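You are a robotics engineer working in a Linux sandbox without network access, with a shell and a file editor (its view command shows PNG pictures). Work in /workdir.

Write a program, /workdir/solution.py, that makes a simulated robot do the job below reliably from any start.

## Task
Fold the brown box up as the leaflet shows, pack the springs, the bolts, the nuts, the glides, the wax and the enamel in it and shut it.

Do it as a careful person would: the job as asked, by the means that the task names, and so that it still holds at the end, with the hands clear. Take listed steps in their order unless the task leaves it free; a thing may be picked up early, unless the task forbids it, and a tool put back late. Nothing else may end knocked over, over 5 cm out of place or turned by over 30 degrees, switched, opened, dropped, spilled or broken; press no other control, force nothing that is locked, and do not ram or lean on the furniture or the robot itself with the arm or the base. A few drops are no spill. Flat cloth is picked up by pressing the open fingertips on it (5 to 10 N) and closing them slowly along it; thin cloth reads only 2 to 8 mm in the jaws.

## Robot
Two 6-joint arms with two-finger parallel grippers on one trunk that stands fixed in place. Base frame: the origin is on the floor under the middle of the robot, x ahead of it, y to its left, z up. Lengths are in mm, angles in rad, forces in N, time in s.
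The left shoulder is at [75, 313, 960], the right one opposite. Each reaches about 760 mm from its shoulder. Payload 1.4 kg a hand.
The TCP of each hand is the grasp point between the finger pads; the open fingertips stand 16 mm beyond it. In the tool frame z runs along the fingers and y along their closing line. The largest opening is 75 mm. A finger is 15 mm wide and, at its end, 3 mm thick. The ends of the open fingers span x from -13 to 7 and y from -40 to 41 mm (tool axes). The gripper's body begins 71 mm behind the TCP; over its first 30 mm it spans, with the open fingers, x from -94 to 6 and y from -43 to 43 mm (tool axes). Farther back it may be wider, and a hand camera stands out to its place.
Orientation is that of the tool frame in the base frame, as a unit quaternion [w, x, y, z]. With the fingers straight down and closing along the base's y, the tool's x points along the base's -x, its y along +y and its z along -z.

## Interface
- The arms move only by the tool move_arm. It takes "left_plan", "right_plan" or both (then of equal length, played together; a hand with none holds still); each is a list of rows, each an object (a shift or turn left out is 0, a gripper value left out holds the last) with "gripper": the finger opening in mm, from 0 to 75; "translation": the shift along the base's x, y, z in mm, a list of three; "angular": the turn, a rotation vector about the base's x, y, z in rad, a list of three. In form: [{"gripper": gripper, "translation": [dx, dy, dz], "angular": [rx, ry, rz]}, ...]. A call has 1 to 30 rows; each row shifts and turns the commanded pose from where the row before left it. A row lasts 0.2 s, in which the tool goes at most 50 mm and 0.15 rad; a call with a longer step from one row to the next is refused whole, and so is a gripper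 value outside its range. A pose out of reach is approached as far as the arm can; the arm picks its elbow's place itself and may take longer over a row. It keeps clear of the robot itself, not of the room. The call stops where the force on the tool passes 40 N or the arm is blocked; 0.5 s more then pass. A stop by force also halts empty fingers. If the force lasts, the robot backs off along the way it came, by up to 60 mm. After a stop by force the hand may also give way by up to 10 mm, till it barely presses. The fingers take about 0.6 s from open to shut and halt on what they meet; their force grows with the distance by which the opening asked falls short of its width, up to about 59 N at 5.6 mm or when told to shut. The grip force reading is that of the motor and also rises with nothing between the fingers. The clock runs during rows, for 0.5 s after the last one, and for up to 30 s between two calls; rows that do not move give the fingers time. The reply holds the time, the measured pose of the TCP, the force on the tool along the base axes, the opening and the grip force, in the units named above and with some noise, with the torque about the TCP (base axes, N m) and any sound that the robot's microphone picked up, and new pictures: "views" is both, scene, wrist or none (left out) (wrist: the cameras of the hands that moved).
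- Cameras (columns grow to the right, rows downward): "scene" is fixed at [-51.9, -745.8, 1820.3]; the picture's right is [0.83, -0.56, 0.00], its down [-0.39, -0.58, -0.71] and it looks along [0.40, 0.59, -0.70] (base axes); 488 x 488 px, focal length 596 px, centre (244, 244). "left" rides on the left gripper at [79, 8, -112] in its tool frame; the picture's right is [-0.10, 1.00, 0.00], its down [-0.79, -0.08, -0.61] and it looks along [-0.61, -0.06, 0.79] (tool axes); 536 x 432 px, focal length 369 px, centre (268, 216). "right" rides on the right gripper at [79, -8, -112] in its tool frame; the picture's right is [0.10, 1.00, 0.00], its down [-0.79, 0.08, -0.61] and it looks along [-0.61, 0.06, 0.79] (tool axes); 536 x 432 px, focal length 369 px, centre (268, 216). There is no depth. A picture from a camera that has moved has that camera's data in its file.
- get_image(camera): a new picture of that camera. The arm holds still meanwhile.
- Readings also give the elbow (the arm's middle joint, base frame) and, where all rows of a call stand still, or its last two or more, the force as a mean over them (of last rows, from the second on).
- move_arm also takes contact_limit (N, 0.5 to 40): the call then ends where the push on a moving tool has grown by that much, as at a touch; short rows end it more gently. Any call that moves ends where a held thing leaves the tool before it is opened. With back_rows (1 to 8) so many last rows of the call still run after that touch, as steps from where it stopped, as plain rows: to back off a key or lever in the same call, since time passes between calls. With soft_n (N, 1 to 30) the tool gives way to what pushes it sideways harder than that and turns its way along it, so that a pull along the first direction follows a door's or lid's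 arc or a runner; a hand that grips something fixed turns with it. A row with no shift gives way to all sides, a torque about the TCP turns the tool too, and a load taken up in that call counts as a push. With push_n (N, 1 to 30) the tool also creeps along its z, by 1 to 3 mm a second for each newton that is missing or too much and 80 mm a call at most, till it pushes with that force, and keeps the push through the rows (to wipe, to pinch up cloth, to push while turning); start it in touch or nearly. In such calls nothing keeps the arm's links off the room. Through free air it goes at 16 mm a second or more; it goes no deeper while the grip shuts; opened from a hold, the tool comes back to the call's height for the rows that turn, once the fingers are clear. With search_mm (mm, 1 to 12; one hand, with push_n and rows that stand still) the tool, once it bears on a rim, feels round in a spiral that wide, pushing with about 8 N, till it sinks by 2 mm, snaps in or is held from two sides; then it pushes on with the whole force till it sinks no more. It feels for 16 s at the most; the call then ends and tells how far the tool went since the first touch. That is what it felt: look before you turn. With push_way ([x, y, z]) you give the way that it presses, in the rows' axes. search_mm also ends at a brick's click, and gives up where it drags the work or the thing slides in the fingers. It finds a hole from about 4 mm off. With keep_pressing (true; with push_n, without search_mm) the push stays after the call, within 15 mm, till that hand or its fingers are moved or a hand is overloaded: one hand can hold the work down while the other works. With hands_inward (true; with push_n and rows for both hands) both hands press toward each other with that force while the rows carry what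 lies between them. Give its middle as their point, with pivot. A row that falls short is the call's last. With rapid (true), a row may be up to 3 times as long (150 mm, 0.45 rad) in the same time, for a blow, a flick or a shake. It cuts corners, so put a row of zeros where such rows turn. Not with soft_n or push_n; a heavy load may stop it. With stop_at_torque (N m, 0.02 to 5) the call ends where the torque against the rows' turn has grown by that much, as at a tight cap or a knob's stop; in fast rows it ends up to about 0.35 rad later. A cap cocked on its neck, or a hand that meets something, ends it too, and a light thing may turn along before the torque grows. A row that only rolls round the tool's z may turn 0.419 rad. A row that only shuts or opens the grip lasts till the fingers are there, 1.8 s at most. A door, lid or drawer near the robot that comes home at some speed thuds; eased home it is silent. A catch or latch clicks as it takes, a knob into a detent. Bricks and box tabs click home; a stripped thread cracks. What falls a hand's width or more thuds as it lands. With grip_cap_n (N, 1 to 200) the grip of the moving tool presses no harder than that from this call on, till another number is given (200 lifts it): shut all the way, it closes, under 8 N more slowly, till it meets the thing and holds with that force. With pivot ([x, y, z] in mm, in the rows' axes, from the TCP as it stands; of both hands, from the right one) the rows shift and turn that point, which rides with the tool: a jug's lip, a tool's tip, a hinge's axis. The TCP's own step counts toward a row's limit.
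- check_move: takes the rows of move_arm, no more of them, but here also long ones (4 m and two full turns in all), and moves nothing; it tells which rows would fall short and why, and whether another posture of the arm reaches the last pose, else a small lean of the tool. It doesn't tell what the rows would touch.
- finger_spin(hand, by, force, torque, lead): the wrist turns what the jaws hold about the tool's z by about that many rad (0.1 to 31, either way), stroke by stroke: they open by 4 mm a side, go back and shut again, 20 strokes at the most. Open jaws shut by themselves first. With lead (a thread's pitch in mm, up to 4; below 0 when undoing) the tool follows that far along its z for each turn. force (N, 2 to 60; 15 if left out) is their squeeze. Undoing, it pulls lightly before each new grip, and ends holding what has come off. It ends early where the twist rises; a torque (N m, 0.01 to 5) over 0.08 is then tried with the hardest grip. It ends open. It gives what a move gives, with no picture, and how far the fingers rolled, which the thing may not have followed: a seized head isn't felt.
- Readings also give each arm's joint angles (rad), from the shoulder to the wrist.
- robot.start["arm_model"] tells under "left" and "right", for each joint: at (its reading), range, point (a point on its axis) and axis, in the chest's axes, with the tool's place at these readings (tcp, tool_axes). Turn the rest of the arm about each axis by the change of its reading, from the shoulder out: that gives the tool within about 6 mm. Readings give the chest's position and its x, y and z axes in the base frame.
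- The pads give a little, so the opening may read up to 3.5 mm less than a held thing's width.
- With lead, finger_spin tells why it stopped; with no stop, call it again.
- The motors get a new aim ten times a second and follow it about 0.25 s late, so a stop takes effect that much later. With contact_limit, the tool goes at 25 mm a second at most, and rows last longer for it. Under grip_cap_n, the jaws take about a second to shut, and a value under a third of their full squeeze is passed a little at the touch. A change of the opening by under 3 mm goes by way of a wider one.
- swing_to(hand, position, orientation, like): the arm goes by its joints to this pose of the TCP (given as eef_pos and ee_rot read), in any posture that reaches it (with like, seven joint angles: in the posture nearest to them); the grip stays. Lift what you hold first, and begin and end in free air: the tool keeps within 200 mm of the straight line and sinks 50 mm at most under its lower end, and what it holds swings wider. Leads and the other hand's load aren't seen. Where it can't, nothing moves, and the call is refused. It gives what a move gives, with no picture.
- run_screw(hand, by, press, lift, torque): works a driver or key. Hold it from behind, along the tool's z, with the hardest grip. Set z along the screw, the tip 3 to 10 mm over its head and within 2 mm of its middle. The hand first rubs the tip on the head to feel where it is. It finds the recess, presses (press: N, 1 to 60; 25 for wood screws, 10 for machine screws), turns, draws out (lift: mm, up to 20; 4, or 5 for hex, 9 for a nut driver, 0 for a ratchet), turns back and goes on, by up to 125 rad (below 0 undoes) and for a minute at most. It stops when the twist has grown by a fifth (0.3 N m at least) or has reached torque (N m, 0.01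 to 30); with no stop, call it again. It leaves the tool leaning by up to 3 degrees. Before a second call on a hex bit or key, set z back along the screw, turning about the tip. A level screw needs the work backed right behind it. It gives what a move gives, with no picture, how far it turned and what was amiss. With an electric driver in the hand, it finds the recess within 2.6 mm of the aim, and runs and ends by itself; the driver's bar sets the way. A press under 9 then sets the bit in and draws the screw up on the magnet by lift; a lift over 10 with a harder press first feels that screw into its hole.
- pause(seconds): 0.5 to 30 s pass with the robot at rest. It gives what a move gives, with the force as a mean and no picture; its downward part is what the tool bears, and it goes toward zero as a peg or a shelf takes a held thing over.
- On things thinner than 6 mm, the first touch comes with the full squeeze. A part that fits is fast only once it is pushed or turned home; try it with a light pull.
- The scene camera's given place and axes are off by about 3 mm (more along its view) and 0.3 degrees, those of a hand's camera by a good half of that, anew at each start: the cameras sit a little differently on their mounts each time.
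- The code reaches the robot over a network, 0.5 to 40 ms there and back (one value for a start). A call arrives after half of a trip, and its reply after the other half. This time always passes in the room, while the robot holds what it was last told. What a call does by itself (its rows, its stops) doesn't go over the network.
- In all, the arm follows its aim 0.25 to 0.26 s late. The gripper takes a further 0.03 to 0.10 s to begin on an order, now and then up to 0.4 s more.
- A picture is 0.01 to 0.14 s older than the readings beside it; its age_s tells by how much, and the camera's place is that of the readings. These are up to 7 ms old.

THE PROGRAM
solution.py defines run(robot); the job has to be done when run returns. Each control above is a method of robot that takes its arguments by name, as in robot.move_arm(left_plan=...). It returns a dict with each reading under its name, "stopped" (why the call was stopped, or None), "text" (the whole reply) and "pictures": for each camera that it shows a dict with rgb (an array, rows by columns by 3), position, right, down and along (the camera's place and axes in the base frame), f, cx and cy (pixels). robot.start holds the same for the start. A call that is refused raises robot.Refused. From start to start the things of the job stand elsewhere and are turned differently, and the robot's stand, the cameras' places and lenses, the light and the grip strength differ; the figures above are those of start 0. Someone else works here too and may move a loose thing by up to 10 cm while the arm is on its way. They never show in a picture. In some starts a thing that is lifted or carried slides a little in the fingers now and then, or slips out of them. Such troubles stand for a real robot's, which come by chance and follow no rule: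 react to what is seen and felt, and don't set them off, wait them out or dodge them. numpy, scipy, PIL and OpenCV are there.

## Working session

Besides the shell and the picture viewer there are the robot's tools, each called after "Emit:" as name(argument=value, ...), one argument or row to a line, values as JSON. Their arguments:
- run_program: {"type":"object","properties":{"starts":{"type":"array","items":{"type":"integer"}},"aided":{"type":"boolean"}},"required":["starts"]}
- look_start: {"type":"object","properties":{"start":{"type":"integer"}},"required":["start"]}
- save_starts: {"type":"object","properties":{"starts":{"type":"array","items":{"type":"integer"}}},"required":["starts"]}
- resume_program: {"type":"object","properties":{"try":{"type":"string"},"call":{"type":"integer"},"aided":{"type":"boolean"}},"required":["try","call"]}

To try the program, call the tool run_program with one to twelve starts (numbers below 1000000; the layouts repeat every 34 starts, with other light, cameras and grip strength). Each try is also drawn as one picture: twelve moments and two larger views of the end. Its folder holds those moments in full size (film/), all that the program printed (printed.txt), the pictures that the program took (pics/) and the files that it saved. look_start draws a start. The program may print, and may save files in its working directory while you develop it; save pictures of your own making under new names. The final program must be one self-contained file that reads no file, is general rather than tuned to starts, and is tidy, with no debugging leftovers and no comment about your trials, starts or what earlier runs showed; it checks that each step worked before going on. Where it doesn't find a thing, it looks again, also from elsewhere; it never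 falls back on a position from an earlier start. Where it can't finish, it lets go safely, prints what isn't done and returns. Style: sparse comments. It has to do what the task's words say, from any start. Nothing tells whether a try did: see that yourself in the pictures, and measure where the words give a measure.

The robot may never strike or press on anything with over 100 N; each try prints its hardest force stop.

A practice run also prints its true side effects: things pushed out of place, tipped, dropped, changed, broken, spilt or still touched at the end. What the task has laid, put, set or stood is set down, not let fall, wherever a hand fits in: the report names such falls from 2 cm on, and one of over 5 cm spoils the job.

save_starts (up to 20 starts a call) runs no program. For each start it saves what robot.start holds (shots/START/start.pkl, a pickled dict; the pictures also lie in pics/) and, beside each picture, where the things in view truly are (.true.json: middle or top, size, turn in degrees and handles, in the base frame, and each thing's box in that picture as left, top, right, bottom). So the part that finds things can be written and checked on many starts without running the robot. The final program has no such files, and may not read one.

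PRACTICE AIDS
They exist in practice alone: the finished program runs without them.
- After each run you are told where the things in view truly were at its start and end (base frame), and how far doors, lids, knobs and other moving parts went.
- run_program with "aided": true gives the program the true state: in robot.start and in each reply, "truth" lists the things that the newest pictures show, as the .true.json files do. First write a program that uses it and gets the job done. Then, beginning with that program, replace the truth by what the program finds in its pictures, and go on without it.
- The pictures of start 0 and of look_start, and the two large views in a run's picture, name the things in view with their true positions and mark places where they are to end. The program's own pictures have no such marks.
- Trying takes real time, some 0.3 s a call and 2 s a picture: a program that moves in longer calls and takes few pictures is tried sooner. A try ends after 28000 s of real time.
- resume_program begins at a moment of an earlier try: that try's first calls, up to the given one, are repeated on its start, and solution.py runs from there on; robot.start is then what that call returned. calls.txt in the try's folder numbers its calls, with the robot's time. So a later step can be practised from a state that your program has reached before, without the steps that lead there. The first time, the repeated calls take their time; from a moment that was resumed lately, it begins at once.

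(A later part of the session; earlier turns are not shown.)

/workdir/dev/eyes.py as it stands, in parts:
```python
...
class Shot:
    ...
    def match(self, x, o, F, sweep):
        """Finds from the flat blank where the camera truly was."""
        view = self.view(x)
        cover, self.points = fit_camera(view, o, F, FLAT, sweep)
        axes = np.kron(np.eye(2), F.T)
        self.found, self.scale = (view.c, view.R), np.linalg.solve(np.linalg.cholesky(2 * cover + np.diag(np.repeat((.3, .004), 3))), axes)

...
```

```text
truly, at the end (base frame, mm): brown box wall top middle [446.0, 317.0, 805.0], turned to 94.6 degrees (shut 90.0, open 0.0); brown box front wall middle [446.0, 320.0, 779.0], turned to 89.5 degrees (shut 90.0, open 0.0); brown box inner wall middle [447.0, 313.0, 779.0], turned to 84.6 degrees (shut 90.0, open 0.0); brown box lid flap middle [447.0, 309.0, 780.0], turned to 86.5 degrees (shut 90.0, open 0.0); brown box right side middle [355.0, 213.0, 779.0], turned to 89.8 degrees (shut 90.0, open 0.0); brown box right lid wing middle [360.0, 210.0, 783.0], turned to 88.1 degrees (shut 90.0, open 0.0); brown box lid middle [457.0, 217.0, 804.0], turned to 93.3 degrees (shut 90.0, open 0.0); brown box left front ear middle [574.0, 343.0, 777.0], turned to -63.8 degrees (shut 90.0, open 0.0); brown box right back ear middle [394.0, 123.0, 779.0], turned to 89.5 degrees (shut 90.0, open 0.0); brown box left side middle [559.0, 235.0, 779.0], turned to 85.0 degrees (shut 90.0, open 0.0); brown box back wall middle [467.0, 127.0, 779.0], turned to 87.6 degrees (shut 90.0, open 0.0)
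truly, parts that move: brown box right front ear turns from 90 (shut) to 0 (open) degrees: -0 at the start, -53.2 to 152.3 on the way, 89.7 at the end; brown box right side turns from 90 (shut) to 0 (open) degrees: 0 at the start, 0 to 153.1 on the way, 89.8 at the end; brown box front wall turns from 90 (shut) to 0 (open) degrees: -0 at the start, -0 to 91.1 on the way, 89.5 at the end; brown box wall top turns from 90 (shut) to 0 (open) degrees: -0 at the start, -0 to 97.9 on the way, 94.6 at the end; brown box inner wall turns from 90 (shut) to 0 (open) degrees: 0 at the start, 0 to 110.4 on the way, 84.6 at the end; brown box right back ear turns from 90 (shut) to 0 (open) degrees: 0 at the start, -53.1 to 142.1 on the way, 89.5 at the end; brown box back wall turns from 90 (shut) to 0 (open) degrees: -0 at the start, -11.3 to 90.8 on the way, 87.6 at the end; brown box lid flap turns from 90 (shut) to 0 (open) degrees: 0 at the start, 0 to 132 on the way, 86.5 at the end
!! ears the far back ear does not stay in

start 2: the program ran to its end; ended at 2473 s after 894 calls; force stops 1, the hardest at 40 N; side effects: none; picture: runs/055_start2/film.png
truly, at the start (base frame, mm): brown box middle [460.0, 152.0, 752.0], turned -180.0 degrees; springs middle [426.0, 497.0, 759.0], turned 17.0 degrees; brown box inside top [460.0, 150.0, 754.0], turned -180.0 degrees; bolts middle [605.0, 515.0, 758.0], turned -128.0 degrees; nuts middle [294.0, 379.0, 760.0], turned 12.0 degrees; glides middle [295.0, -319.0, 761.0], turned -150.0 degrees; wax middle [558.0, -403.0, 749.0], turned -175.0 degrees; enamel middle [394.0, -347.0, 760.0], turned 178.0 degrees; brown box lid flap middle [460.0, -203.0, 752.0], turned to 0.0 degrees (shut 90.0, open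 0.0); brown box right front ear middle [332.0, 274.0, 752.0], turned to -0.0 degrees (shut 90.0, open 0.0); brown box inner wall middle [460.0, 334.0, 752.0], turned to 0.0 degrees (shut 90.0, open 0.0); brown box right lid wing middle [342.0, -93.0, 752.0], turned to 0.0 degrees (shut 90.0, open 0.0); brown box wall top middle [460.0, 305.0, 752.0], turned to -0.0 degrees (shut 90.0, open 0.0); brown box front wall middle [460.0, 275.0, 752.0], turned to -0.0 degrees (shut 90.0, open 0.0); brown box lid middle [460.0, -89.0, 752.0], turned to 0.0 degrees (shut 90.0, open 0.0); brown box right side middle [332.0, 152.0, 752.0], turned to 0.0 degrees (shut 90.0, open 0.0)
truly, at the end (base frame, mm): brown box wall top middle [458.0, 241.0, 805.0], turned to 93.8 degrees (shut 90.0, open 0.0); brown box front wall middle [458.0, 245.0, 779.0], turned to 89.4 degrees (shut 90.0, open 0.0); brown box inner wall middle [458.0, 238.0, 779.0], turned to 85.4 degrees (shut 90.0, open 0.0); brown box lid flap middle [458.0, 233.0, 785.0], turned to 87.9 degrees (shut 90.0, open 0.0); brown box right side middle [360.0, 144.0, 779.0], turned to 90.1 degrees (shut 90.0, open 0.0); brown box right lid wing middle [366.0, 141.0, 786.0], turned to 93.8 degrees (shut 90.0, open 0.0); brown box lid middle [462.0, 141.0, 807.0], turned to 91.7 degrees (shut 90.0, open 0.0); brown box left front ear middle [588.0, 259.0, 776.0], turned to -63.2 degrees (shut 90.0, open 0.0)
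truly, parts that move: brown box lid flap turns from 90 (shut) to 0 (open) degrees: 0 at the start, 0 to 144 on the way, 87.9 at the end; brown box right front ear turns from 90 (shut) to 0 (open) degrees: -0 at the start, -63.2 to 152.8 on the way, 89.6 at the end; brown box inner wall turns from 90 (shut) to 0 (open) degrees: 0 at the start, 0 to 110.3 on the way, 85.4 at the end; brown box right lid wing turns from 90 (shut) to 0 (open) degrees: 0 at the start, 0 to 160.9 on the way, 93.8 at the end; brown box wall top turns from 90 (shut) to 0 (open) degrees: -0 at the start, -0 to 98.2 on the way, 93.8 at the end; brown box front wall turns from 90 (shut) to 0 (open) degrees: -0 at the start, -0 to 91.3 on the way, 89.4 at the end; brown box lid turns from 90 (shut) to 0 (open) degrees: 0 at the start, -1.8 to 92.1 on the way, 91.7 at the end; brown box right side turns from 90 (shut) to 0 (open) degrees: 0 at the start, 0 to 156.3 on the way, 90.1 at the end
!! ears the far back ear does not stay in

start 19: the program ran to its end; ended at 2946 s after 1227 calls; force stops 0; side effects: glides was let fall 2 cm into its place; picture: runs/055_start19/film.png
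truly, at the start (base frame, mm): brown box middle [461.0, 96.0, 752.0], turned 180.0 degrees; springs middle [602.0, 426.0, 759.0], turned -43.0 degrees; brown box inside top [461.0, 94.0, 754.0], turned 180.0 degrees; bolts middle [628.0, 306.0, 761.0], turned 38.0 degrees; nuts middle [295.0, 365.0, 760.0], turned 116.0 degrees; glides middle [506.0, -321.0, 761.0], turned 14.0 degrees; wax middle [295.0, -291.0, 760.0], turned -9.0 degrees; enamel middle [608.0, -374.0, 760.0], turned -114.0 degrees; brown box right lid wing middle [342.0, -148.0, 752.0], turned to 0.0 degrees (shut 90.0, open 0.0); brown box right back ear middle [333.0, -26.0, 752.0], turned to 0.0 degrees (shut 90.0, open 0.0); brown box lid middle [460.0, -146.0, 752.0], turned to 0.0 degrees (shut 90.0, open 0.0); brown box back wall middle [461.0, -28.0, 752.0], turned to -0.0 degrees (shut 90.0, open 0.0); brown box lid flap middle [459.0, -259.0, 752.0], turned to 0.0 degrees (shut 90.0, open 0.0); packing board middle [461.0, 14.0, 745.0], turned -90.0 degrees; brown box right side middle [333.0, 96.0, 752.0], turned to 0.0 degrees (shut 90.0, open 0.0); brown box left lid wing middle [578.0, -150.0, 752.0], turned to 0.0 degrees (shut 90.0, open 0.0)
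truly, at the end (base frame, mm): brown box middle [497.0, 136.0, 752.0], turned -179.0 degrees; springs middle [530.0, 158.0, 762.0], turned 48.0 degrees; brown box inside top [497.0, 135.0, 754.0], turned -179.0 degrees; bolts middle [437.0, 182.0, 764.0], turned 2.0 degrees; nuts middle [479.0, 112.0, 763.0], turned 143.0 degrees; glides middle [498.0, 134.0, 782.0], turned 52.0 degrees; wax middle [520.0, 82.0, 763.0], turned -140.0 degrees; enamel middle [463.0, 83.0, 763.0], turned 6.0 degrees; brown box inner wall middle [494.0, 318.0, 763.0], turned to -0.1 degrees (shut 90.0, open 0.0); brown box right front ear middle [421.0, 231.0, 781.0], turned to 85.0 degrees (shut 90.0, open 0.0); brown box wall top middle [495.0, 289.0, 760.0], turned to 0.1 degrees (shut 90.0, open 0.0); brown box front wall middle [495.0, 259.0, 756.0], turned to 7.3 degrees (shut 90.0, open 0.0); brown box right side middle [394.0, 135.0, 779.0], turned to 86.6 degrees (shut 90.0, open 0.0); brown box lid flap middle [502.0, -201.0, 774.0], turned to 77.8 degrees (shut 90.0, open 0.0); brown box left front ear middle [567.0, 233.0, 779.0], turned to 85.1 degrees (shut 90.0, open 0.0); brown box right lid wing middle [403.0, -110.0, 773.0], turned to 87.9 degrees (shut 90.0, open 0.0)
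truly, parts that move: brown box right lid wing turns from 90 (shut) to 0 (open) degrees: 0 at the start, 0 to 165 on the way, 87.9 at the end; brown box right back ear turns from 90 (shut) to 0 (open) degrees: 0 at the start, -25.2 to 139.7 on the way, 81.8 at the end; brown box lid turns from 90 (shut) to 0 (open) degrees: 0 at the start, -0.2 to 9.1 on the way, 7.1 at the end; brown box back wall turns from 90 (shut) to 0 (open) degrees: -0 at the start, -0.1 to 0.2 on the way, -0 at the end; brown box lid flap turns from 90 (shut) to 0 (open) degrees: 0 at the start, 0 to 136.6 on the way, 77.8 at the end; brown box right side turns from 90 (shut) to 0 (open) degrees: 0 at the start, 0 to 145.3 on the way, 86.6 at the end; brown box left lid wing turns from 90 (shut) to 0 (open) degrees: 0 at the start, 0 to 172 on the way, 103.6 at the end; brown box right front ear turns from 90 (shut) to 0 (open) degrees: -0 at the start, -25.2 to 150.6 on the way, 85 at the end
!! front the front wall does not lock !! lid the lid does not stay shut

start 14: the program ran to its end; ended at 2005 s after 770 calls; force stops 4, the hardest at 41 N; side effects: none; picture: runs/055_start14/film.png
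truly, at the start (base frame, mm): brown box middle [449.0, 136.0, 752.0], turned 180.0 degrees; springs middle [632.0, 454.0, 756.0], turned -84.0 degrees; brown box inside top [449.0, 135.0, 754.0], turned 180.0 degrees; bolts middle [344.0, 516.0, 755.0], turned -26.0 degrees; nuts middle [432.0, 396.0, 760.0], turned 150.0 degrees; glides middle [475.0, -449.0, 750.0], turned -178.0 degrees; wax middle [383.0, -284.0, 760.0], turned 105.0 degrees; enamel middle [564.0, -443.0, 749.0], turned 119.0 degrees; brown box right front ear middle [322.0, 259.0, 752.0], turned to -0.0 degrees (shut 90.0, open 0.0); brown box inner wall middle [450.0, 319.0, 752.0], turned to 0.0 degrees (shut 90.0, open 0.0); brown box wall top middle [450.0, 290.0, 752.0], turned to 0.0 degrees (shut 90.0, open 0.0); brown box lid flap middle [448.0, -218.0, 752.0], turned to 0.0 degrees (shut 90.0, open 0.0); brown box front wall middle [450.0, 260.0, 752.0], turned to -0.0 degrees (shut 90.0, open 0.0); brown box right lid wing middle [331.0, -108.0, 752.0], turned to 0.0 degrees (shut 90.0, open 0.0); brown box right side middle [321.0, 137.0, 752.0], turned to 0.0 degrees (shut 90.0, open 0.0); brown box lid middle [449.0, -105.0, 752.0], turned to 0.0 degrees (shut 90.0, open 0.0)
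truly, at the end (base frame, mm): brown box middle [483.0, 163.0, 752.0], turned -179.0 degrees; springs middle [523.0, 181.0, 762.0], turned -117.0 degrees; brown box inside top [483.0, 162.0, 754.0], turned -179.0 degrees; bolts middle [435.0, 203.0, 764.0], turned 1.0 degrees; nuts middle [468.0, 132.0, 763.0], turned 137.0 degrees; glides middle [475.0, 135.0, 783.0], turned -133.0 degrees; wax middle [435.0, 199.0, 783.0], turned 63.0 degrees; enamel middle [433.0, 98.0, 763.0], turned 152.0 degrees; brown box right front ear middle [351.0, 267.0, 776.0], turned to -61.3 degrees (shut 90.0, open 0.0); brown box wall top middle [480.0, 257.0, 806.0], turned to 88.1 degrees (shut 90.0, open 0.0); brown box front wall middle [480.0, 260.0, 779.0], turned to 89.4 degrees (shut 90.0, open 0.0); brown box inner wall middle [481.0, 253.0, 780.0], turned to 91.1 degrees (shut 90.0, open 0.0); brown box right side middle [379.0, 161.0, 779.0], turned to 84.6 degrees (shut 90.0, open 0.0); brown box lid flap middle [491.0, -173.0, 774.0], turned to 79.5 degrees (shut 90.0, open 0.0); brown box right lid wing middle [394.0, -84.0, 773.0], turned to 96.0 degrees (shut 90.0, open 0.0)
truly, parts that move: brown box right front ear turns from 90 (shut) to 0 (open) degrees: -0 at the start, -63 to -0 on the way, -61.3 at the end; brown box inner wall turns from 90 (shut) to 0 (open) degrees: 0 at the start, 0 to 110 on the way, 91.1 at the end; brown box wall top turns from 90 (shut) to 0 (open) degrees: 0 at the start, 0 to 97.9 on the way, 88.1 at the end; brown box lid flap turns from 90 (shut) to 0 (open) degrees: 0 at the start, 0 to 134.8 on the way, 79.5 at the end; brown box front wall turns from 90 (shut) to 0 (open) degrees: -0 at the start, -0 to 90.5 on the way, 89.4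 at the end; brown box right lid wing turns from 90 (shut) to 0 (open) degrees: 0 at the start, 0 to 160.2 on the way, 96 at the end; brown box right side turns from 90 (shut) to 0 (open) degrees: 0 at the start, 0 to 152.6 on the way, 84.6 at the end; brown box lid turns from 90 (shut) to 0 (open) degrees: 0 at the start, -0.1 to 0.5 on the way, -0 at the end
!! ears the near back ear does not stay in !! wings the far wing does not stay up !! lid the lid does not stay shut

start 3: the program ran to its end; ended at 311 s after 85 calls; force stops 0; side effects: pk nuts on the floor; picture: runs/055_start3/film.png
truly, at the start (base frame, mm): brown box middle [501.0, 48.0, 752.0], turned 179.0 degrees; springs middle [638.0, 366.0, 759.0], turned -161.0 degrees; brown box inside top [501.0, 47.0, 754.0], turned 179.0 degrees; bolts middle [393.0, 432.0, 755.0], turned 101.0 degrees; nuts middle [313.0, 43.0, 755.0], turned 102.0 degrees; glides middle [352.0, -410.0, 761.0], turned -78.0 degrees; wax middle [434.0, -475.0, 756.0], turned -141.0 degrees; enamel middle [518.0, -392.0, 760.0], turned 175.0 degrees; brown box right lid wing middle [377.0, -194.0, 752.0], turned to 0.0 degrees (shut 90.0, open 0.0); brown box lid middle [495.0, -193.0, 752.0], turned to 0.0 degrees (shut 90.0, open 0.0); brown box lid flap middle [492.0, -306.0, 752.0], turned to 0.0 degrees (shut 90.0, open 0.0); brown box right back ear middle [370.0, -71.0, 752.0], turned to 0.0 degrees (shut 90.0, open 0.0); brown box back wall middle [498.0, -75.0, 752.0], turned to -0.0 degrees (shut 90.0, open 0.0); packing board middle [499.0, -33.0, 745.0], turned -91.0 degrees; brown box left lid wing middle [613.0, -199.0, 752.0], turned to 0.0 degrees (shut 90.0, open 0.0); brown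 box right side middle [373.0, 51.0, 752.0], turned to 0.0 degrees (shut 90.0, open 0.0)
truly, at the end (base frame, mm): brown box middle [452.0, 52.0, 752.0], turned 179.0 degrees; springs middle [638.0, 366.0, 759.0], turned -161.0 degrees; brown box inside top [452.0, 51.0, 754.0], turned 179.0 degrees; bolts middle [393.0, 432.0, 755.0], turned 101.0 degrees; nuts middle [349.0, 84.0, 9.0], turned 58.0 degrees; glides middle [352.0, -410.0, 761.0], turned -78.0 degrees; wax middle [434.0, -475.0, 756.0], turned -141.0 degrees; enamel middle [518.0, -392.0, 760.0], turned 175.0 degrees; brown box inner wall middle [455.0, 235.0, 753.0], turned to 0.0 degrees (shut 90.0, open 0.0); brown box lid flap middle [444.0, -302.0, 752.0], turned to -0.0 degrees (shut 90.0, open 0.0); brown box right front ear middle [326.0, 177.0, 753.0], turned to -0.0 degrees (shut 90.0, open 0.0); brown box wall top middle [455.0, 205.0, 752.0], turned to 0.0 degrees (shut 90.0, open 0.0); brown box front wall middle [454.0, 176.0, 752.0], turned to -0.0 degrees (shut 90.0, open 0.0); brown box right lid wing middle [329.0, -190.0, 753.0], turned to 0.0 degrees (shut 90.0, open 0.0); brown box lid middle [447.0, -189.0, 752.0], turned to -0.0 degrees (shut 90.0, open 0.0); brown box right side middle [323.0, 55.0, 753.0], turned to 0.2 degrees (shut 90.0, open 0.0)
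truly, parts that move: brown box right lid wing turns from 90 (shut) to 0 (open) degrees: 0 at the start, 0 to 0 on the way, 0 at the end; brown box lid turns from 90 (shut) to 0 (open) degrees: 0 at the start, -0.1 to 0 on the way, -0 at the end; brown box lid flap turns from 90 (shut) to 0 (open) degrees: 0 at the start, 0 to 0 on the way, -0 at the end; brown box right back ear turns from 90 (shut) to 0 (open) degrees: 0 at the start, 0 to 0.1 on the way, 0.1 at the end; brown box back wall turns from 90 (shut) to 0 (open) degrees: -0 at the start, -0 to 0.1 on the way, 0 at the end; brown box left lid wing turns from 90 (shut) to 0 (open) degrees: 0 at the start, 0 to 0 on the way, 0 at the end; brown box right side turns from 90 (shut) to 0 (open) degrees: 0 at the start, 0 to 0.2 on the way, 0.2 at the end; brown box right front ear turns from 90 (shut) to 0 (open) degrees: -0 at the start, -0 to -0 on the way, -0 at the end
!! sides the nuts cannot be found

start 18: the program ran to its end; ended at 2348 s after 906 calls; force stops 0; side effects: none; picture: runs/055_start18/film.png
truly, at the start (base frame, mm): brown box middle [497.0, 150.0, 752.0], turned -178.0 degrees; springs middle [640.0, 472.0, 759.0], turned -81.0 degrees; brown box inside top [497.0, 148.0, 754.0], turned -178.0 degrees; bolts middle [437.0, 532.0, 750.0], turned -51.0 degrees; nuts middle [337.0, 477.0, 760.0], turned 125.0 degrees; glides middle [669.0, -364.0, 759.0], turned -178.0 degrees; wax middle [421.0, -295.0, 760.0], turned -10.0 degrees; enamel middle [416.0, -388.0, 749.0], turned -147.0 degrees; brown box right front ear middle [366.0, 269.0, 752.0], turned to -0.0 degrees (shut 90.0, open 0.0); brown box right side middle [369.0, 146.0, 752.0], turned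 to 0.0 degrees (shut 90.0, open 0.0); brown box front wall middle [494.0, 273.0, 752.0], turned to -0.0 degrees (shut 90.0, open 0.0); brown box wall top middle [493.0, 303.0, 752.0], turned to 0.0 degrees (shut 90.0, open 0.0); brown box inner wall middle [492.0, 332.0, 752.0], turned to 0.0 degrees (shut 90.0, open 0.0); brown box right back ear middle [373.0, 24.0, 752.0], turned to 0.0 degrees (shut 90.0, open 0.0); packing board middle [499.0, 68.0, 745.0], turned -88.0 degrees; brown box back wall middle [501.0, 27.0, 752.0], turned to -0.0 degrees (shut 90.0, open 0.0)
truly, at the end (base frame, mm): brown box middle [474.0, 167.0, 752.0], turned -173.0 degrees; springs middle [511.0, 170.0, 762.0], turned 66.0 degrees; brown box inside top [474.0, 165.0, 754.0], turned -173.0 degrees; bolts middle [415.0, 185.0, 764.0], turned 7.0 degrees; nuts middle [452.0, 117.0, 763.0], turned 142.0 degrees; glides middle [463.0, 140.0, 782.0], turned -129.0 degrees; wax middle [423.0, 232.0, 775.0], turned 13.0 degrees; enamel middle [418.0, 199.0, 783.0], turned -168.0 degrees; brown box wall top middle [463.0, 260.0, 806.0], turned to 89.1 degrees (shut 90.0, open 0.0); brown box front wall middle [463.0, 263.0, 779.0], turned to 89.4 degrees (shut 90.0, open 0.0); brown box inner wall middle [463.0, 256.0, 780.0], turned to 90.2 degrees (shut 90.0, open 0.0); brown box right side middle [373.0, 155.0, 779.0], turned to 90.4 degrees (shut 90.0, open 0.0); brown box left front ear middle [590.0, 288.0, 776.0], turned to -61.9 degrees (shut 90.0, open 0.0); brown box lid flap middle [513.0, -169.0, 774.0], turned to 76.1 degrees (shut 90.0, open 0.0)
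truly, parts that move: brown box right front ear turns from 90 (shut) to 0 (open) degrees: -0 at the start, -66.6 to 152.7 on the way, 89.6 at the end; brown box right side turns from 90 (shut) to 0 (open) degrees: 0 at the start, 0 to 157.4 on the way, 90.4 at the end; brown box front wall turns from 90 (shut) to 0 (open) degrees: -0 at the start, -0 to 93 on the way, 89.4 at the end; brown box wall top turns from 90 (shut) to 0 (open) degrees: 0 at the start, 0 to 98.1 on the way, 89.1 at the end; brown box inner wall turns from 90 (shut) to 0 (open) degrees: 0 at the start, 0 to 106.2 on the way, 90.2 at the end; brown box right back ear turns from 90 (shut) to 0 (open) degrees: 0 at the start, -34.9 to 143.2 on the way, 84.4 at the end; brown box back wall turns from 90 (shut) to 0 (open) degrees: -0 at the start, -3.7 to 0.1 on the way, 0 at the end; brown box lid flap turns from 90 (shut) to 0 (open) degrees: 0 at the start, 0 to 134.2 on the way, 76.1 at the end
!! ears the arms would meet !! wax the wax cannot be reached !! wings the far wing does not stay up !! lid the lid does not stay shut
```

```bash
cd /workdir/runs; wc -l 055_*/out.txt | tail -13; grep -H '^==' 055_start1/out.txt | cut -d: -f2 | tr '\n' ';'; echo; cut -c1-230 055_start1/out.txt | grep -vE '^  cal|fit |survey|blank' | awk '/== ears/{exit}1'
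```

```text
   469 055_start1/out.txt
   449 055_start11/out.txt
   463 055_start14/out.txt
   490 055_start17/out.txt
   524 055_start18/out.txt
   707 055_start19/out.txt
   513 055_start2/out.txt
    57 055_start3/out.txt
   545 055_start6/out.txt
   124 055_start7/out.txt
   461 055_start8/out.txt
   539 055_start9/out.txt
  5341 total
== sides 23 116;== ears 140 461;== front 213 727;== springs 298 902;== bolts 328 963;== nuts 355 1008;== glides 397 1086;== wax 425 1140;== enamel 451 1197;== wings 476 1250;== lid 681 1771;== end 728 1923;
== sides 23 116
  plan near left room 11.0 place -30 z [ -5.8 -11.9 -55.4] x [-0.   1.  -0.2] hold [ 48.4 -60.    3. ] [ -9.8  33.7 -44.9] [-0.8 -0.5 -0.2]
28 look 174 0.59 moved [0. 0.] err [1.4 1. ] -0.1 tilt 0 {} OFF {} NEW {}
30 down l at [-161.4  -29.2    3.5] err [-0.7  0.8  0.5] [-0.1 -0.  -0.2] push [-0.  -0.1 -4. ]
31 push l at [-152.3  -27.8    4.2] err [2.4 2.2 1.2] [0.7 0.  0.2] push [ 9.  -1.  -5.7]
32 11 l at [-151.6  -27.5   13.2] err [1.9 2.5 0.4] [ 0.7 -0.1  0.2] push [ 7.9 -0.7 -1.1]
33 21 l at [-148.2  -27.6   23.5] err [2.3 2.4 1.3] [ 0.7 -0.   0.1] push [ 7.5 -1.  -3.1]
34 32 l at [-142.   -28.7   33.5] err [3.9 1.3 2.6] [ 0.6 -0.3 -0.1] push [ 6.3 -1.2 -5. ]
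37 look 215 0.82 moved [1. 1.] err [ 0.3 -0.8] -0.0 tilt 0 {'near': '16/15.0 s6'} OFF {} NEW {}
  plan far left room 14.9 place -30 z [  5.8 -11.9 -55.4] x [-0.  -1.   0.2] hold [-48.4  30.    3. ] [ 16.6  21.  -50.3] [ 0.2 -0.9 -0.3]
44 look 187 0.76 moved [1. 1.] err [ 2.5 -1.8] -0.1 tilt 0 {} OFF {'near': '19/15.0'} NEW {}
47 down l at [160.9  28.4   3.2] err [ 0.2 -1.6  0.2] [-0.3  0.  -0.1] push [-0.   0.5 -2.6]
48 push l at [155.   24.2   5.6] err [ 0.3 -5.8  2.6] [-1.1 -0.1 -0.2] push [-8.9  1.3 -3. ]
49 11 l at [154.3  25.1  13.2] err [ 0.8 -4.9  0.4] [-0.8 -0.1 -0. ] push [-8.1  1.6  1.4]
50 21 l at [150.6  25.8  21.5] err [ 0.1 -4.2 -0.8] [-0.7 -0.2 -0.3] push [-9.2  2.3  2.8]
51 32 l at [145.8  26.1  31.5] err [-0.1 -3.9  0.6] [-0.5 -0.2 -0.2] push [-9.4  1.9  2.2]
54 look 141 0.70 moved [1. 1.] err [ 3.2 -0.7] -0.0 tilt 0 {'far': '16/15.0 s9'} OFF {'near': '20/15.0'} NEW {}
  plan near left room 9.4 place 0 z [  0.  -11.9 -55.8] x [ 0.   1.  -0.2] hold [ 48.4 -30.    3. ] [-11.3  33.2 -44.9] [-0.2 -0.8 -0.6]
62 look 238 0.82 moved [3. 2.] err [1.5 0.8] -0.2 tilt 0 {} OFF {} NEW {}
65 33 now 39 extra [0. 0. 0.] l at [-144.9    0.2   31.3] err [1.9 0.2 1.9] [0.4 0.4 0.3] push [ 5.8 -0.8 -3.5]
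66 52 now 48 extra [-0.3 -0.   0. ] l at [-137.5    1.5   43.3] err [-2.   1.5  0.9] [0.3 1.  0.3] push [ 5.8 -0.5 -2.2]
67 61 now 59 extra [ 0.  -0.3  0. ] l at [-129.7    0.6   50.1] err [-1.3  0.6  2.8] [0.3 1.2 0.4] push [ 6.9 -1.  -5.3]
68 72 now 69 extra [ 0.2 -0.3  0. ] l at [-121.4    1.1   54.6] err [-2.2  1.1  3. ] [0.3 1.3 0.5] push [ 7.2 -1.  -5.9]
69 82 now 78 extra [ 0.5 -0.5  0. ] l at [-113.6    1.6   57.7] err [-2.7  1.6  3.9] [0.5 1.2 0.3] push [ 7.1 -1.4 -7.7]
70 91 now 98 extra [ 0.9 -0.7  0. ] l at [-94.4   0.2  59.1] err [8.3 0.2 4.5] [ 0.2 -1.3 -0.5] push [ 4.8 -1.9 -5.3]
71 111 now 114 extra [-0.3 -0.8  0. ] l at [-85.9  -3.4  40.3] err [ 3.2 -3.4  2.7] [-0.8 -0.1 -0. ] push [ 3.5 -0.7 -4.8]
72 127 now 125 extra [-0.8 -0.3  0. ] l at [-79.8  -2.8  34.8] err [ 0.1 -2.8  2. ] [-0.8  0.5 -0.3] push [ 2.7  0.  -4.9]
73 138 now 137 extra [-0.8  0.2 -3. ] l at [-76.   -2.2  27.7] err [-1.9 -2.2 -0.2] [-0.6  1.2  0.2] push [ 2.2  0.6 -5. ]
74 150 now 138 extra [-0.5  0.5 -2.7] l at [-80.5   1.2  22.5] err [-11.    1.2   0.5] [-0.1  3.1  0.5] push [ 3.4  0.8 -7.5]
75 151 now 140 extra [ 1.1  0.3 -3.4] l at [-78.3   0.4  22.7] err [-9.3  0.4  1.5] [0.1 3.1 0.6] push [ 5.2  0.2 -9.8]
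76 153 now 142 extra [ 2.5  0.2 -5.6] l at [-78.6   1.6  21.3] err [-10.3   1.6   1.2] [0.2 2.9 0.5] push [  6.3   0.2 -11.9]
77 153 now 144 extra [ 4.1 -0.  -7.4] l at [-77.6   1.8  21. ] err [-9.3  1.8  0.9] [0.2 2.9 0.6] push [  7.6  -0.1 -12.9]
78 153 now 146 extra [ 5.5 -0.3 -8.7] l at [-76.7   2.5  20.3] err [-8.4  2.5  0.2] [0.4 2.9 0.5] push [  8.7  -0.3 -12.7]
79 153 now 147 extra [ 6.7 -0.6 -8.9] l at [-76.8   2.8  19.3] err [-8.4  2.8 -0.8] [0.4 2.8 0.5] push [  9.8  -0.6 -11.3]
80 153 now 147 extra [ 8.  -1.1 -7.7] l at [-76.6   3.2  19.7] err [-8.2  3.2 -0.4] [0.6 2.7 0.4] push [ 11.   -1.3 -10.8]
81 153 now 148 extra [ 8.5 -1.4 -7.1] l at [-76.9   4.7  18.7] err [-8.6  4.7 -1.4] [0.6 2.6 0.5] push [11.3 -1.5 -8.5]
82 153 now 148 extra [ 8.5 -1.9 -5. ] l at [-76.6   4.4  19.2] err [-8.3  4.4 -0.9] [0.7 2.5 0.4] push [11.4 -2.3 -7.3]
83 153 now 148 extra [ 8.4 -2.3 -3.6] l at [-73.6   3.4  20.9] err [-5.3  3.4  0.8] [0.5 1.9 0.5] push [11.3 -2.6 -8.2]
84 153 now 148 extra [ 8.3 -2.5 -4.8] l at [-73.3   3.1  20.8] err [-5.   3.1  0.7] [0.6 1.8 0.4] push [11.  -3.  -9.3]
85 153 now 149 extra [ 8.2 -2.8 -5.7] l at [-73.3   3.4  20.2] err [-4.9  3.4  0.1] [0.6 1.9 0.3] push [10.7 -3.1 -9. ]
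86 153 now 150 extra [ 8.2 -3.  -5.8] l at [-72.1   2.5  20.6] err [-3.7  2.5  0.4] [0.5 1.7 0.4] push [10.9 -3.5 -9.7]
87 153 now 150 extra [ 8.1 -3.2 -6.5] l at [-73.1   3.6  19.7] err [-4.7  3.6 -0.4] [0.4 1.8 0.4] push [10.5 -3.3 -9. ]
88 153 now 150 extra [ 8.  -3.4 -5.9] l at [-73.2   3.5  19.8] err [-4.9  3.5 -0.4] [0.5 1.6 0.3] push [10.3 -3.6 -8.5]
89 153 now 150 extra [ 7.9 -3.6 -5.3] l at [-73.1   3.6  19.8] err [-4.8  3.6 -0.3] [0.5 1.6 0.4] push [10.3 -3.9 -8. ]
90 153 now 150 extra [ 7.9 -3.9 -4.9] l at [-72.4   2.7  20.4] err [-4.   2.7  0.2] [0.5 1.6 0.3] push [10.3 -4.2 -8.4]
91 153 now 150 extra [ 7.8 -4.  -5.2] l at [-72.4   2.8  20.4] err [-4.1  2.8  0.3] [0.5 1.6 0.3] push [10.2 -4.2 -8.7]
92 153 now 150 extra [ 7.8 -4.1 -5.6] l at [-72.9   3.2  19.9] err [-4.6  3.2 -0.2] [0.2 1.5 0.2] push [10.1 -4.2 -8.4]
93 peek near {'near': 146.2, 'near front ear': -27.9, 'near back ear': -27.9}
95 look 229 0.88 moved [5. 3.] err [1.8 1.4] 0.2 tilt 0 {'near': '87/87.4 s4', 'near back ear': '5/-13.5 s1', 'near front ear': '-14/-13.5 s2'} OFF {} NEW {}
  plan far left room 10.2 place -60 z [  7.9   0.  -56.4] x [ 0. -1.  0.] hold [-48.4  60.    3. ] [ 16.   21.5 -50.3] [ 0.2 -0.9 -0.3]
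104 look 162 0.69 moved [5. 4.] err [ 3.  -1.2] 0.1 tilt 0 {} OFF {'near back ear': '5/-13.5'} NEW {}
107 28 now 15 extra [0. 0. 0.] l at [153.7  56.5  27.5] err [ 4.4 -3.5  2.7] [-0.6 -0.1 -0.3] push [-4.   0.2 -0.6]
108 28 now 15 extra [-0.7  0.5  0. ] l at [152.9  56.8  27. ] err [ 3.6 -3.2  2.1] [-0.8  0.1 -0.2] push [-4.8  1.  -0.5]
109 28 now 15 extra [-1.2  1.   0. ] l at [153.3  57.   26.9] err [ 3.9 -3.   2.1] [-1.  -0.  -0.2] push [-5.4  1.4 -0.6]
110 28 now 15 extra [-1.8  1.5  0. ] l at [153.3  57.1  27.4] err [ 3.9 -2.9  2.6] [-0.9 -0.  -0.4] push [-5.8  1.6 -1. ]
111 28 now 15 extra [-2.4  1.9  0. ] l at [153.2  57.5  27.9] err [ 3.9 -2.5  3.1] [-1.  -0.1 -0.4] push [-6.4  2.  -1.8]
112 28 now 15 extra [-3.   2.3  0. ] l at [153.   57.3  28.9] err [ 3.7 -2.7  4.1] [-0.9  0.  -0.5] push [-6.6  2.  -2.5]
113 28 now 15 extra [-3.5  2.7  0. ] l at [152.9  58.2  28. ] err [ 3.6 -1.8  3.1] [-0.8  0.  -0.4] push [-7.6  2.5 -1.7]
114 28 now 15 extra [-4.  3.  0.] l at [151.2  59.   28.3] err [ 1.9 -1.   3.4] [-0.7  0.1 -0.4] push [-8.   2.5 -2.4]
115 28 now 15 extra [-4.3  3.1  0. ] l at [152.3  59.3  27.1] err [ 3.  -0.7  2.3] [-0.6 -0.1 -0.3] push [-8.6  2.9 -1.3]
116 28 now 15 extra [-4.5  3.1  0. ] l at [151.   60.   28.3] err [ 1.7 -0.   3.5] [-0.5  0.1 -0.3] push [-8.5  2.4 -2.6]
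117 28 now 15 extra [-4.5  3.   0. ] l at [150.6  60.1  28.4] err [1.3 0.1 3.5] [-0.5  0.1 -0.3] push [-8.4  2.4 -2.9]
118 28 now 33 extra [-4.5  3.   0. ] l at [148.8  60.9  25.8] err [-0.5  0.9  0.9] [-0.4  0.4 -0.2] push [-8.8  2.6 -1.9]
119 46 now 35 extra [-4.5  2.8  0. ] l at [142.3  59.9  42.8] err [ 2.9 -0.1  4. ] [-0.4  0.2 -0.4] push [-8.1  1.9 -3.2]
120 48 now 44 extra [-4.6  2.8  0. ] l at [138.3  60.1  45.2] err [0.2 0.1 5.1] [-0.8  0.6 -0.4] push [-7.6  1.6 -5.1]
121 57 now 54 extra [-4.6  2.8  0. ] l at [131.4  59.9  51.1] err [-0.2 -0.1  5.8] [-0.9  1.  -0.6] push [-7.1  1.3 -6.1]
122 67 now 80 extra [-4.6  2.8  0. ] l at [112.   60.4  56. ] err [-11.8   0.4   6.3] [-0.5  3.2 -1. ] push [-5.3  0.6 -8.4]
123 93 now 101 extra [-2.8  2.7  0. ] l at [93.2 64.8 52.9] err [-7.2  4.8 -1.7] [ 0.6  2.7 -0.9] push [-3.9  1.5 -1.5]
124 114 now 117 extra [-1.7  2.   0. ] l at [85.4 66.8 37.4] err [-0.9  6.8 -2.3] [ 1.3  0.7 -0.1] push [-4.2  0.8 -1.4]
125 130 now 120 extra [-1.6  1.   3.5] l at [83.3 64.7 36.7] err [5.7 4.7 3.9] [ 1.  -0.3  0.2] push [-3.  -1.5 -3. ]
126 133 now 131 extra [-2.4  0.3 -2.4] l at [76.2 64.4 33. ] err [-0.1  4.4  1.8] [0.6 0.7 0.1] push [-3.3 -1.5 -8.1]
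127 144 now 137 extra [-2.4 -0.4 -5.1] l at [73.8 63.7 29.7] err [2.1 3.7 4.6] [ 0.5  0.2 -0.1] push [ -2.6  -2.7 -14.1]
129 150 now 155 extra [ -2.8  -1.  -12.1] l at [67.3 64.6 19. ] err [-2.1  4.6 -2.9] [ 0.8  0.8 -0.1] push [ -4.2  -1.1 -13.3]
131 153 now 152 extra [-2.4 -1.6 -7.6] l at [68.6 63.6 20.9] err [0.3 3.6 0.8] [ 0.8  0.5 -0. ] push [ -3.   -2.8 -12. ]
133 153 now 152 extra [-2.5 -2.2 -8.8] l at [69.  63.2 21. ] err [0.6 3.2 0.8] [ 0.9  0.5 -0.2] push [ -2.9  -3.4 -13.1]
135 153 now 155 extra [ -2.6  -2.7 -10.1] l at [67.3 64.1 19.4] err [-1.   4.1 -0.8] [ 0.7  0.7 -0.1] push [ -3.5  -3.4 -12.8]
136 peek far {'far': 158.9, 'far front ear': -69.2}
138 look 166 0.72 moved [6. 6.] err [ 0.5 -0.9] -0.1 tilt 0 {'far': '93/95.1 s6', 'far front ear': '-34/-39.2 s2', 'far back ear': '-1/0.1 s1'} OFF {'near back ear': '5/-13.5'} NEW {}
```

View /workdir/runs/055_start1/film.png

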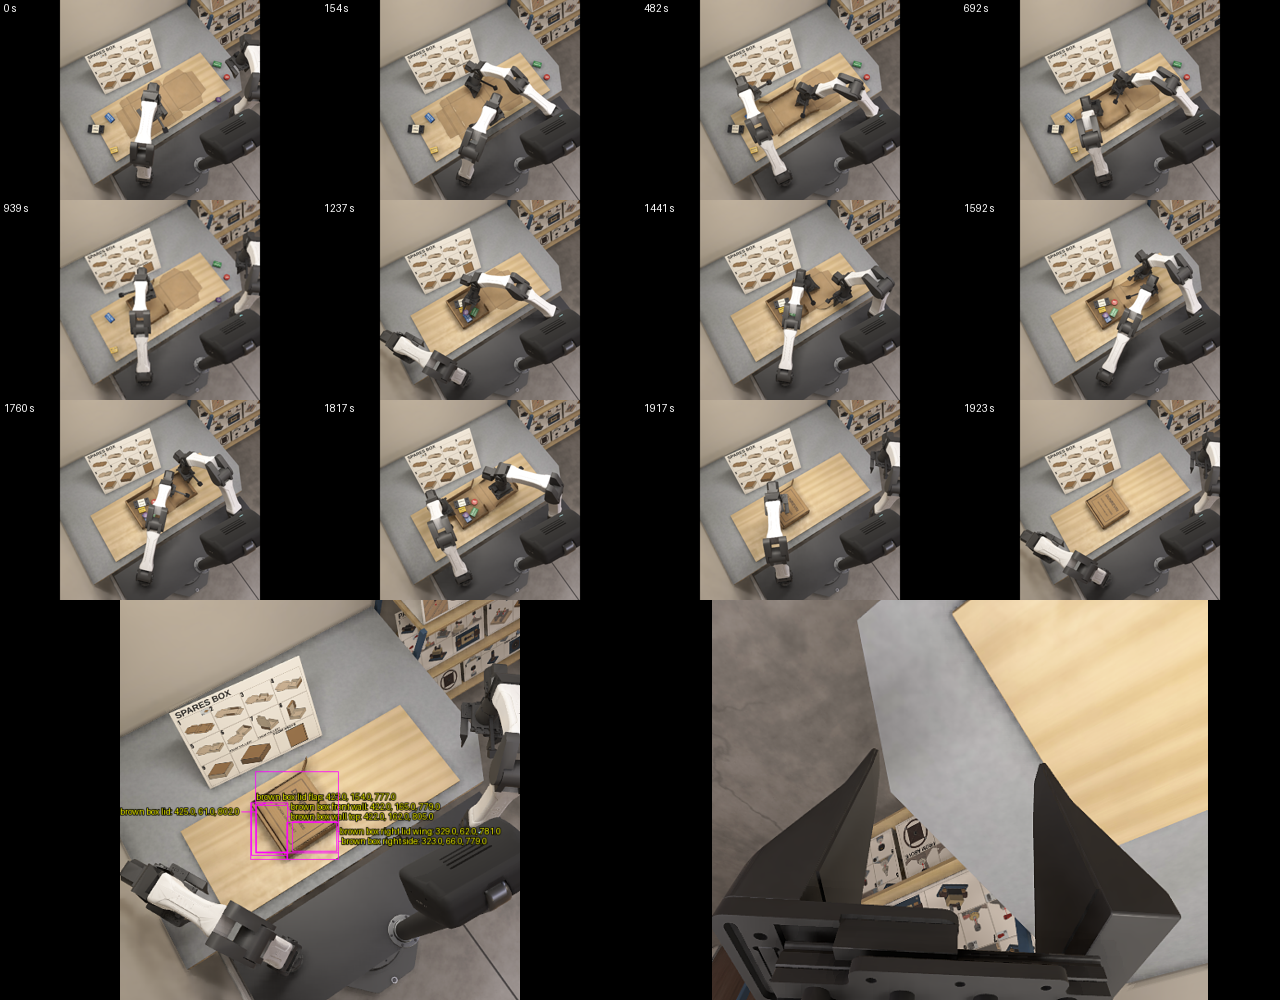

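```bash
cd /workdir/dev; cat > s.sh <<'E'
#!/bin/bash
# s.sh RUN stage [starts]: the looks, peeks and plans of one stage
r=$1; st=$2; shift 2
for d in $( [ $# -gt 0 ] && for k in "$@"; do echo /workdir/runs/${r}_start$k; done || ls -d /workdir/runs/${r}_start* ); do echo "#### $d" | sed 's/.*start/#### /'
awk -v s="$st" '/^== /{on=($2==s)} on' $d/out.txt | grep -vE ' at \[|fit ' | sed -E "s/'//g; s/ OFF \{\}//; s/ NEW \{\}//; s/ tilt 0 / /; s/\{\} ?//; s/ +/ /g; s/\[ /[/g; s/ front ear/F/g; s/ back ear/B/g; s/ z \[.*//; s/moved \[[^]]*\] //; s/\. / /g" | cut -c1-${W:-170}; done
E
chmod +x s.sh; ./s.sh 055 sides | grep -E '####|peek|!!|: [a-z]|STOP|look.*s[0-9]' | sed -E 's/look ([0-9]+) ([0-9.]+) err [^{]*/L /' | cut -c1-150
```

```text
#### 1
37 L {near: 16/15.0 s6}
54 L {far: 16/15.0 s9} OFF {near: 20/15.0}
93 peek near {near: 146.2, nearF: -27.9, nearB: -27.9}
95 L {near: 87/87.4 s4, nearB: 5/-13.5 s1, nearF: -14/-13.5 s2}
136 peek far {far: 158.9, farF: -69.2}
138 L {far: 93/95.1 s6, farF: -34/-39.2 s2, farB: -1/0.1 s1} OFF {nearB: 5/-13.5}
#### 11
42 L {near: 19/14.0 s3}
59 L {far: 14/15.4 s10} OFF {near: 21/13.9}
90 peek near {near: 153.5, nearF: -58.4, nearB: -58.4}
92 L {near: 95/93.0 s6, nearB: 1/-38.4 s2, nearF: -21/-38.5 s2}
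124 peek far {far: 159.4, farF: -74.9, farB: -74.9}
126 L {far: 93/95.5 s7, farF: 11/-42.9 s2, farB: -2/-74.9 s1} OFF {near: 97/92.9, nearF: -22/-38.4, nearB: 1/-38.4}
#### 14
43 L {far: 20/14.2 s5}
62 L {near: 16/13.9 s7} OFF {far: 19/14.2}
93 peek far {far: 157.7, farF: -69.7, farB: -69.7}
95 L {far: 95/94.1 s7, farF: 4/-38.9 s1, farB: -1/-38.9 s1}
127 peek near {near: 152.6, nearF: -51.5, nearB: -51.4}
129 L {near: 89/91.2 s4, nearB: 0/-51.4 s0, nearF: -4/-27.9 s0} OFF {farF: 4/-38.8, farB: -1/-38.9}
#### 17
40 L {near: 23/16.2 s6}
59 L {far: 18/15.9 s6} OFF {near: 24/16.1}
98 peek near {near: 157.6, nearF: -69.5, nearB: -69.4}
100 L {near: 91/94.2 s6, nearB: -2/-39.5 s1, nearF: 0/-39.5 s0}
140 peek far {far: 146.8, farF: -27.9, farB: -27.9}
142 L {far: 87/87.5 s5, farF: 0/-13.4 s0, farB: -8/-27.9 s1} OFF {near: 89/94.1, nearF: 0/-39.4, nearB: -2/-39.4}
#### 18
58 L {far: 14/14.6 s5}
76 L {near: 19/16.0 s0}
110 peek far {far: 155.3, farF: -60.7}
112 L {far: 95/92.7 s6, farF: -3/-33.8 s2, farB: -32/0.1 s2} OFF {near: 20/15.9}
143 peek near {near: 153.6, nearF: -57.8}
145 L {near: 92/91.9 s2, nearB: 0/0.2 s0, nearF: 0/-35.0 s0} OFF {farF: -3/-33.8}
#### 19
41 L {far: 17/14.6 s8}
60 L {near: 12/11.2 s6} OFF {far: 28/14.5}
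100 peek far {far: 157.5, farF: -69.2, farB: -69.2}
102 L {far: 95/94.0 s7, farF: -26/-39.1 s1, farB: -0/-39.1 s0}
145 peek near {near: 145.3, nearF: -25.2, nearB: -25.2}
147 L {near: 85/86.7 s4, nearB: 0/-11.7 s4, nearF: -2/-25.2 s0} OFF {farF: -31/-39.0, farB: -0/-39.1}
#### 2
53 L {far: 7/14.8 s4}
65 L {far: 10/20.2 s6}
87 L {near: 15/14.6 s4} OFF {far: 7/20.1}
107 L {far: 25/24.1 s10}
141 peek far {far: 158.6, farF: -72.3, farB: -72.3}
143 L {far: 94/94.7 s6, farF: -1/-40.9 s1, farB: -1/-72.3 s1}
178 peek near {near: 151.8, nearF: -52.5, nearB: -52.5}
180 L {near: 91/91.3 s3, nearB: 1/-52.5 s0, nearF: -8/-32.5 s1} OFF {farF: -1/-40.8, farB: -1/-40.9}
#### 3
!! sides the nuts cannot be found
85 peek end {near: 0.2, far: 0.1, front: -0.0, top: 0.0, inner: 0.0, back: 0.0, lid: -0.0, flap: -0.0, near wing: 0.0, far wing: 0.0, nearF: -0.0, nea
#### 6
41 L {far: 4/14.8 s7}
50 L {far: 15/22.3 s9}
66 L {near: 2/16.7 s3}
75 L {near: 30/27.1 s8}
108 peek far {far: 159.3, farF: -73.8, farB: -73.8}
110 L {far: 95/95.3 s9, farF: 5/-42.0 s1, farB: -1/-42.0 s1}
139 peek near {near: 153.1, nearF: -53.2, nearB: -53.1}
141 L {near: 90/91.5 s4, nearB: -28/-28.8 s2, nearF: 0/-28.8 s0} OFF {farF: 5/-42.0, farB: -1/-41.9}
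#### 7
41 L {near: 14/14.6 s10}
61 L {far: 18/14.4 s7}
 STOP stopped in row 2 (left hand): the arm was blocked (hand on something o []
near: a hand was stopped
!! sides the arms would meet
<run_path>.Trouble: a hand was stopped
 self.guard([{s: g[min(k, len(g) - 1)] for s, g in goals.items()} for k in range(count)])
<run_path>.Trouble: the arms would meet
 self.guard([{s: g[min(k, len(g) - 1)] for s, g in goals.items()} for k in range(count)])
<run_path>.Trouble: the arms would meet
#### 8
55 L {near: 14/13.6 s5}
71 L {far: 16/15.2 s7}
103 peek near {near: 153.1, nearF: -55.6, nearB: -55.4}
105 L {near: 91/92.1 s3, nearB: 3/-32.4 s1, nearF: 2/-55.6 s0}
144 peek far {far: 148.6, farF: -30.4, farB: -36.1}
146 L {far: 86/88.7 s6, farF: -20/-14.9 s0, farB: -17/-36.1 s2} OFF {nearF: 2/-32.4, nearB: 3/-32.4}
#### 9
58 L {far: 13/0.0 s11}
80 L {near: 19/18.5 s10}
96 L {far: 14/0.0 s8}
 STOP stopped in row 21 (left hand): the force on the tool passed its limit []
far: a hand was stopped
146 L {far: -1/0.1 s4, farF: 0/0.0 s5, farB: 2/0.1 s4}
161 L {far: 11/11.7 s10} OFF {near: 23/18.2}
191 peek far {far: 157.1, farF: -68.4, farB: -68.4}
193 L {far: 100/94.0 s5, farF: -34/-39.7 s2, farB: 3/-68.4 s1}
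223 peek near {near: 153.9, nearF: -53.0}
225 L {near: 92/92.0 s4, nearB: 0/0.1 s0, nearF: -28/-29.0 s3} OFF {far: 99/93.9, farF: -33/-39.7, farB: 3/-39.6}
```

```bash
cd /workdir/dev; cat > t35.py <<'E'
import re,glob,sys,numpy as np
names=sys.argv[2].split(',')
for f in sorted(glob.glob(f'/workdir/runs/{sys.argv[1]}_start*/out.txt')):
    seq=[]
    for l in open(f):
        m=re.match(r'\d+ (\d+) now (\d+) extra \[.*?\] (\w) at \[(.*?)\] err \[(.*?)\] .* push \[(.*?)\]',l)
        if m: seq.append((int(m[1]),int(m[2]),m[3],*[np.array(m[k].split(),float) for k in (4,5,6)]))
        m=re.match(r"\d+ peek ([a-z ]+) \{",l)
        if m:
            n=m[1]
            if n in names and seq:
                d=eval(l[l.index('{'):]);H={'near':(-101.6,0),'far':(101.6,0),'near wing':(-97,0),'far wing':(97,0),'flap':(-332.5,1)}[n];sg=np.sign(H[0]);i=H[1]
                out=[]
                for deg,now,s,p,e,F in seq:
                    r=(p[i]-H[0])*-sg,p[2]-1.5;M=-r[0]*F[2]+r[1]*F[i]*-sg
                    if now>112: out.append(f'{now}:{M/10:.0f}')
                print(f.split('start')[1][:-8],n,s,len(seq),'true',d.get(n),' '.join(out[:7]+['..']*(len(out)>10)+out[7:][-3:]))
            seq=[]
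E
python3 t35.py 055 near,far
```

```text
1 near l 28 true 146.2 114:21 125:20 137:19 138:23 140:34 142:40 144:46 .. 150:44 150:45 150:43
1 far l 25 true 158.9 117:17 120:16 131:31 137:47 155:53 152:45 152:48 155:50
11 near l 16 true 153.5 128:15 137:21 143:35 149:52 160:37 156:23 155:14 152:15
11 far l 17 true 159.4 115:14 132:14 135:32 142:49 157:46 151:40 154:36 153:34
14 far l 16 true 157.7 119:17 129:11 132:16 140:31 149:37 142:32 145:43 .. 154:28 154:27 156:26
14 near l 16 true 152.6 114:12 126:7 137:8 143:28 147:38 150:46 151:44 153:40 154:43 155:39
17 near l 23 true 157.6 123:33 137:32 140:38 145:57 146:55 146:54 147:56 .. 158:53 157:43 157:42
17 far l 22 true 146.8 123:15 135:19 138:24 139:28 148:32 148:31 151:26 .. 153:30 148:34 154:31
18 far l 15 true 155.3 115:14 120:8 134:9 136:8 139:19 139:28 144:39 .. 153:19 152:19 152:20
18 near l 15 true 153.6 115:9 130:5 138:19 147:37 159:19 158:2 155:2 155:3
19 far l 21 true 157.5 138:24 139:15 151:31 147:32 148:35 159:22 158:23 158:20
19 near l 25 true 145.3 121:20 136:15 140:20 143:28 145:34 146:36 148:42 .. 150:38 151:37 151:39
2 far l 17 true 158.6 115:14 119:11 124:11 138:7 132:12 138:29 147:35 .. 155:23 156:25 158:22
2 near l 15 true 151.8 123:10 136:9 144:34 150:55 159:25 157:8 155:5 153:9
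6 far l 18 true 159.3 115:13 124:15 130:18 129:27 138:42 141:51 144:52 .. 154:39 152:42 154:42
6 near l 15 true 153.1 116:24 127:24 138:25 143:41 147:63 151:59 152:57 153:49 154:46
8 near l 17 true 153.1 120:22 130:19 136:30 143:45 147:49 150:55 154:52 155:43 154:36 153:32
8 far l 28 true 148.6 115:11 118:14 128:26 138:33 147:43 144:42 143:42 .. 149:48 145:46 150:46
9 far l 39 true 157.1 114:2 126:-1 127:-1 166:6 117:2 149:0 132:-3 .. 158:22 158:21 158:18
9 near l 15 true 153.9 117:14 131:5 140:12 146:32 152:48 157:50 158:50 157:47 157:49
```

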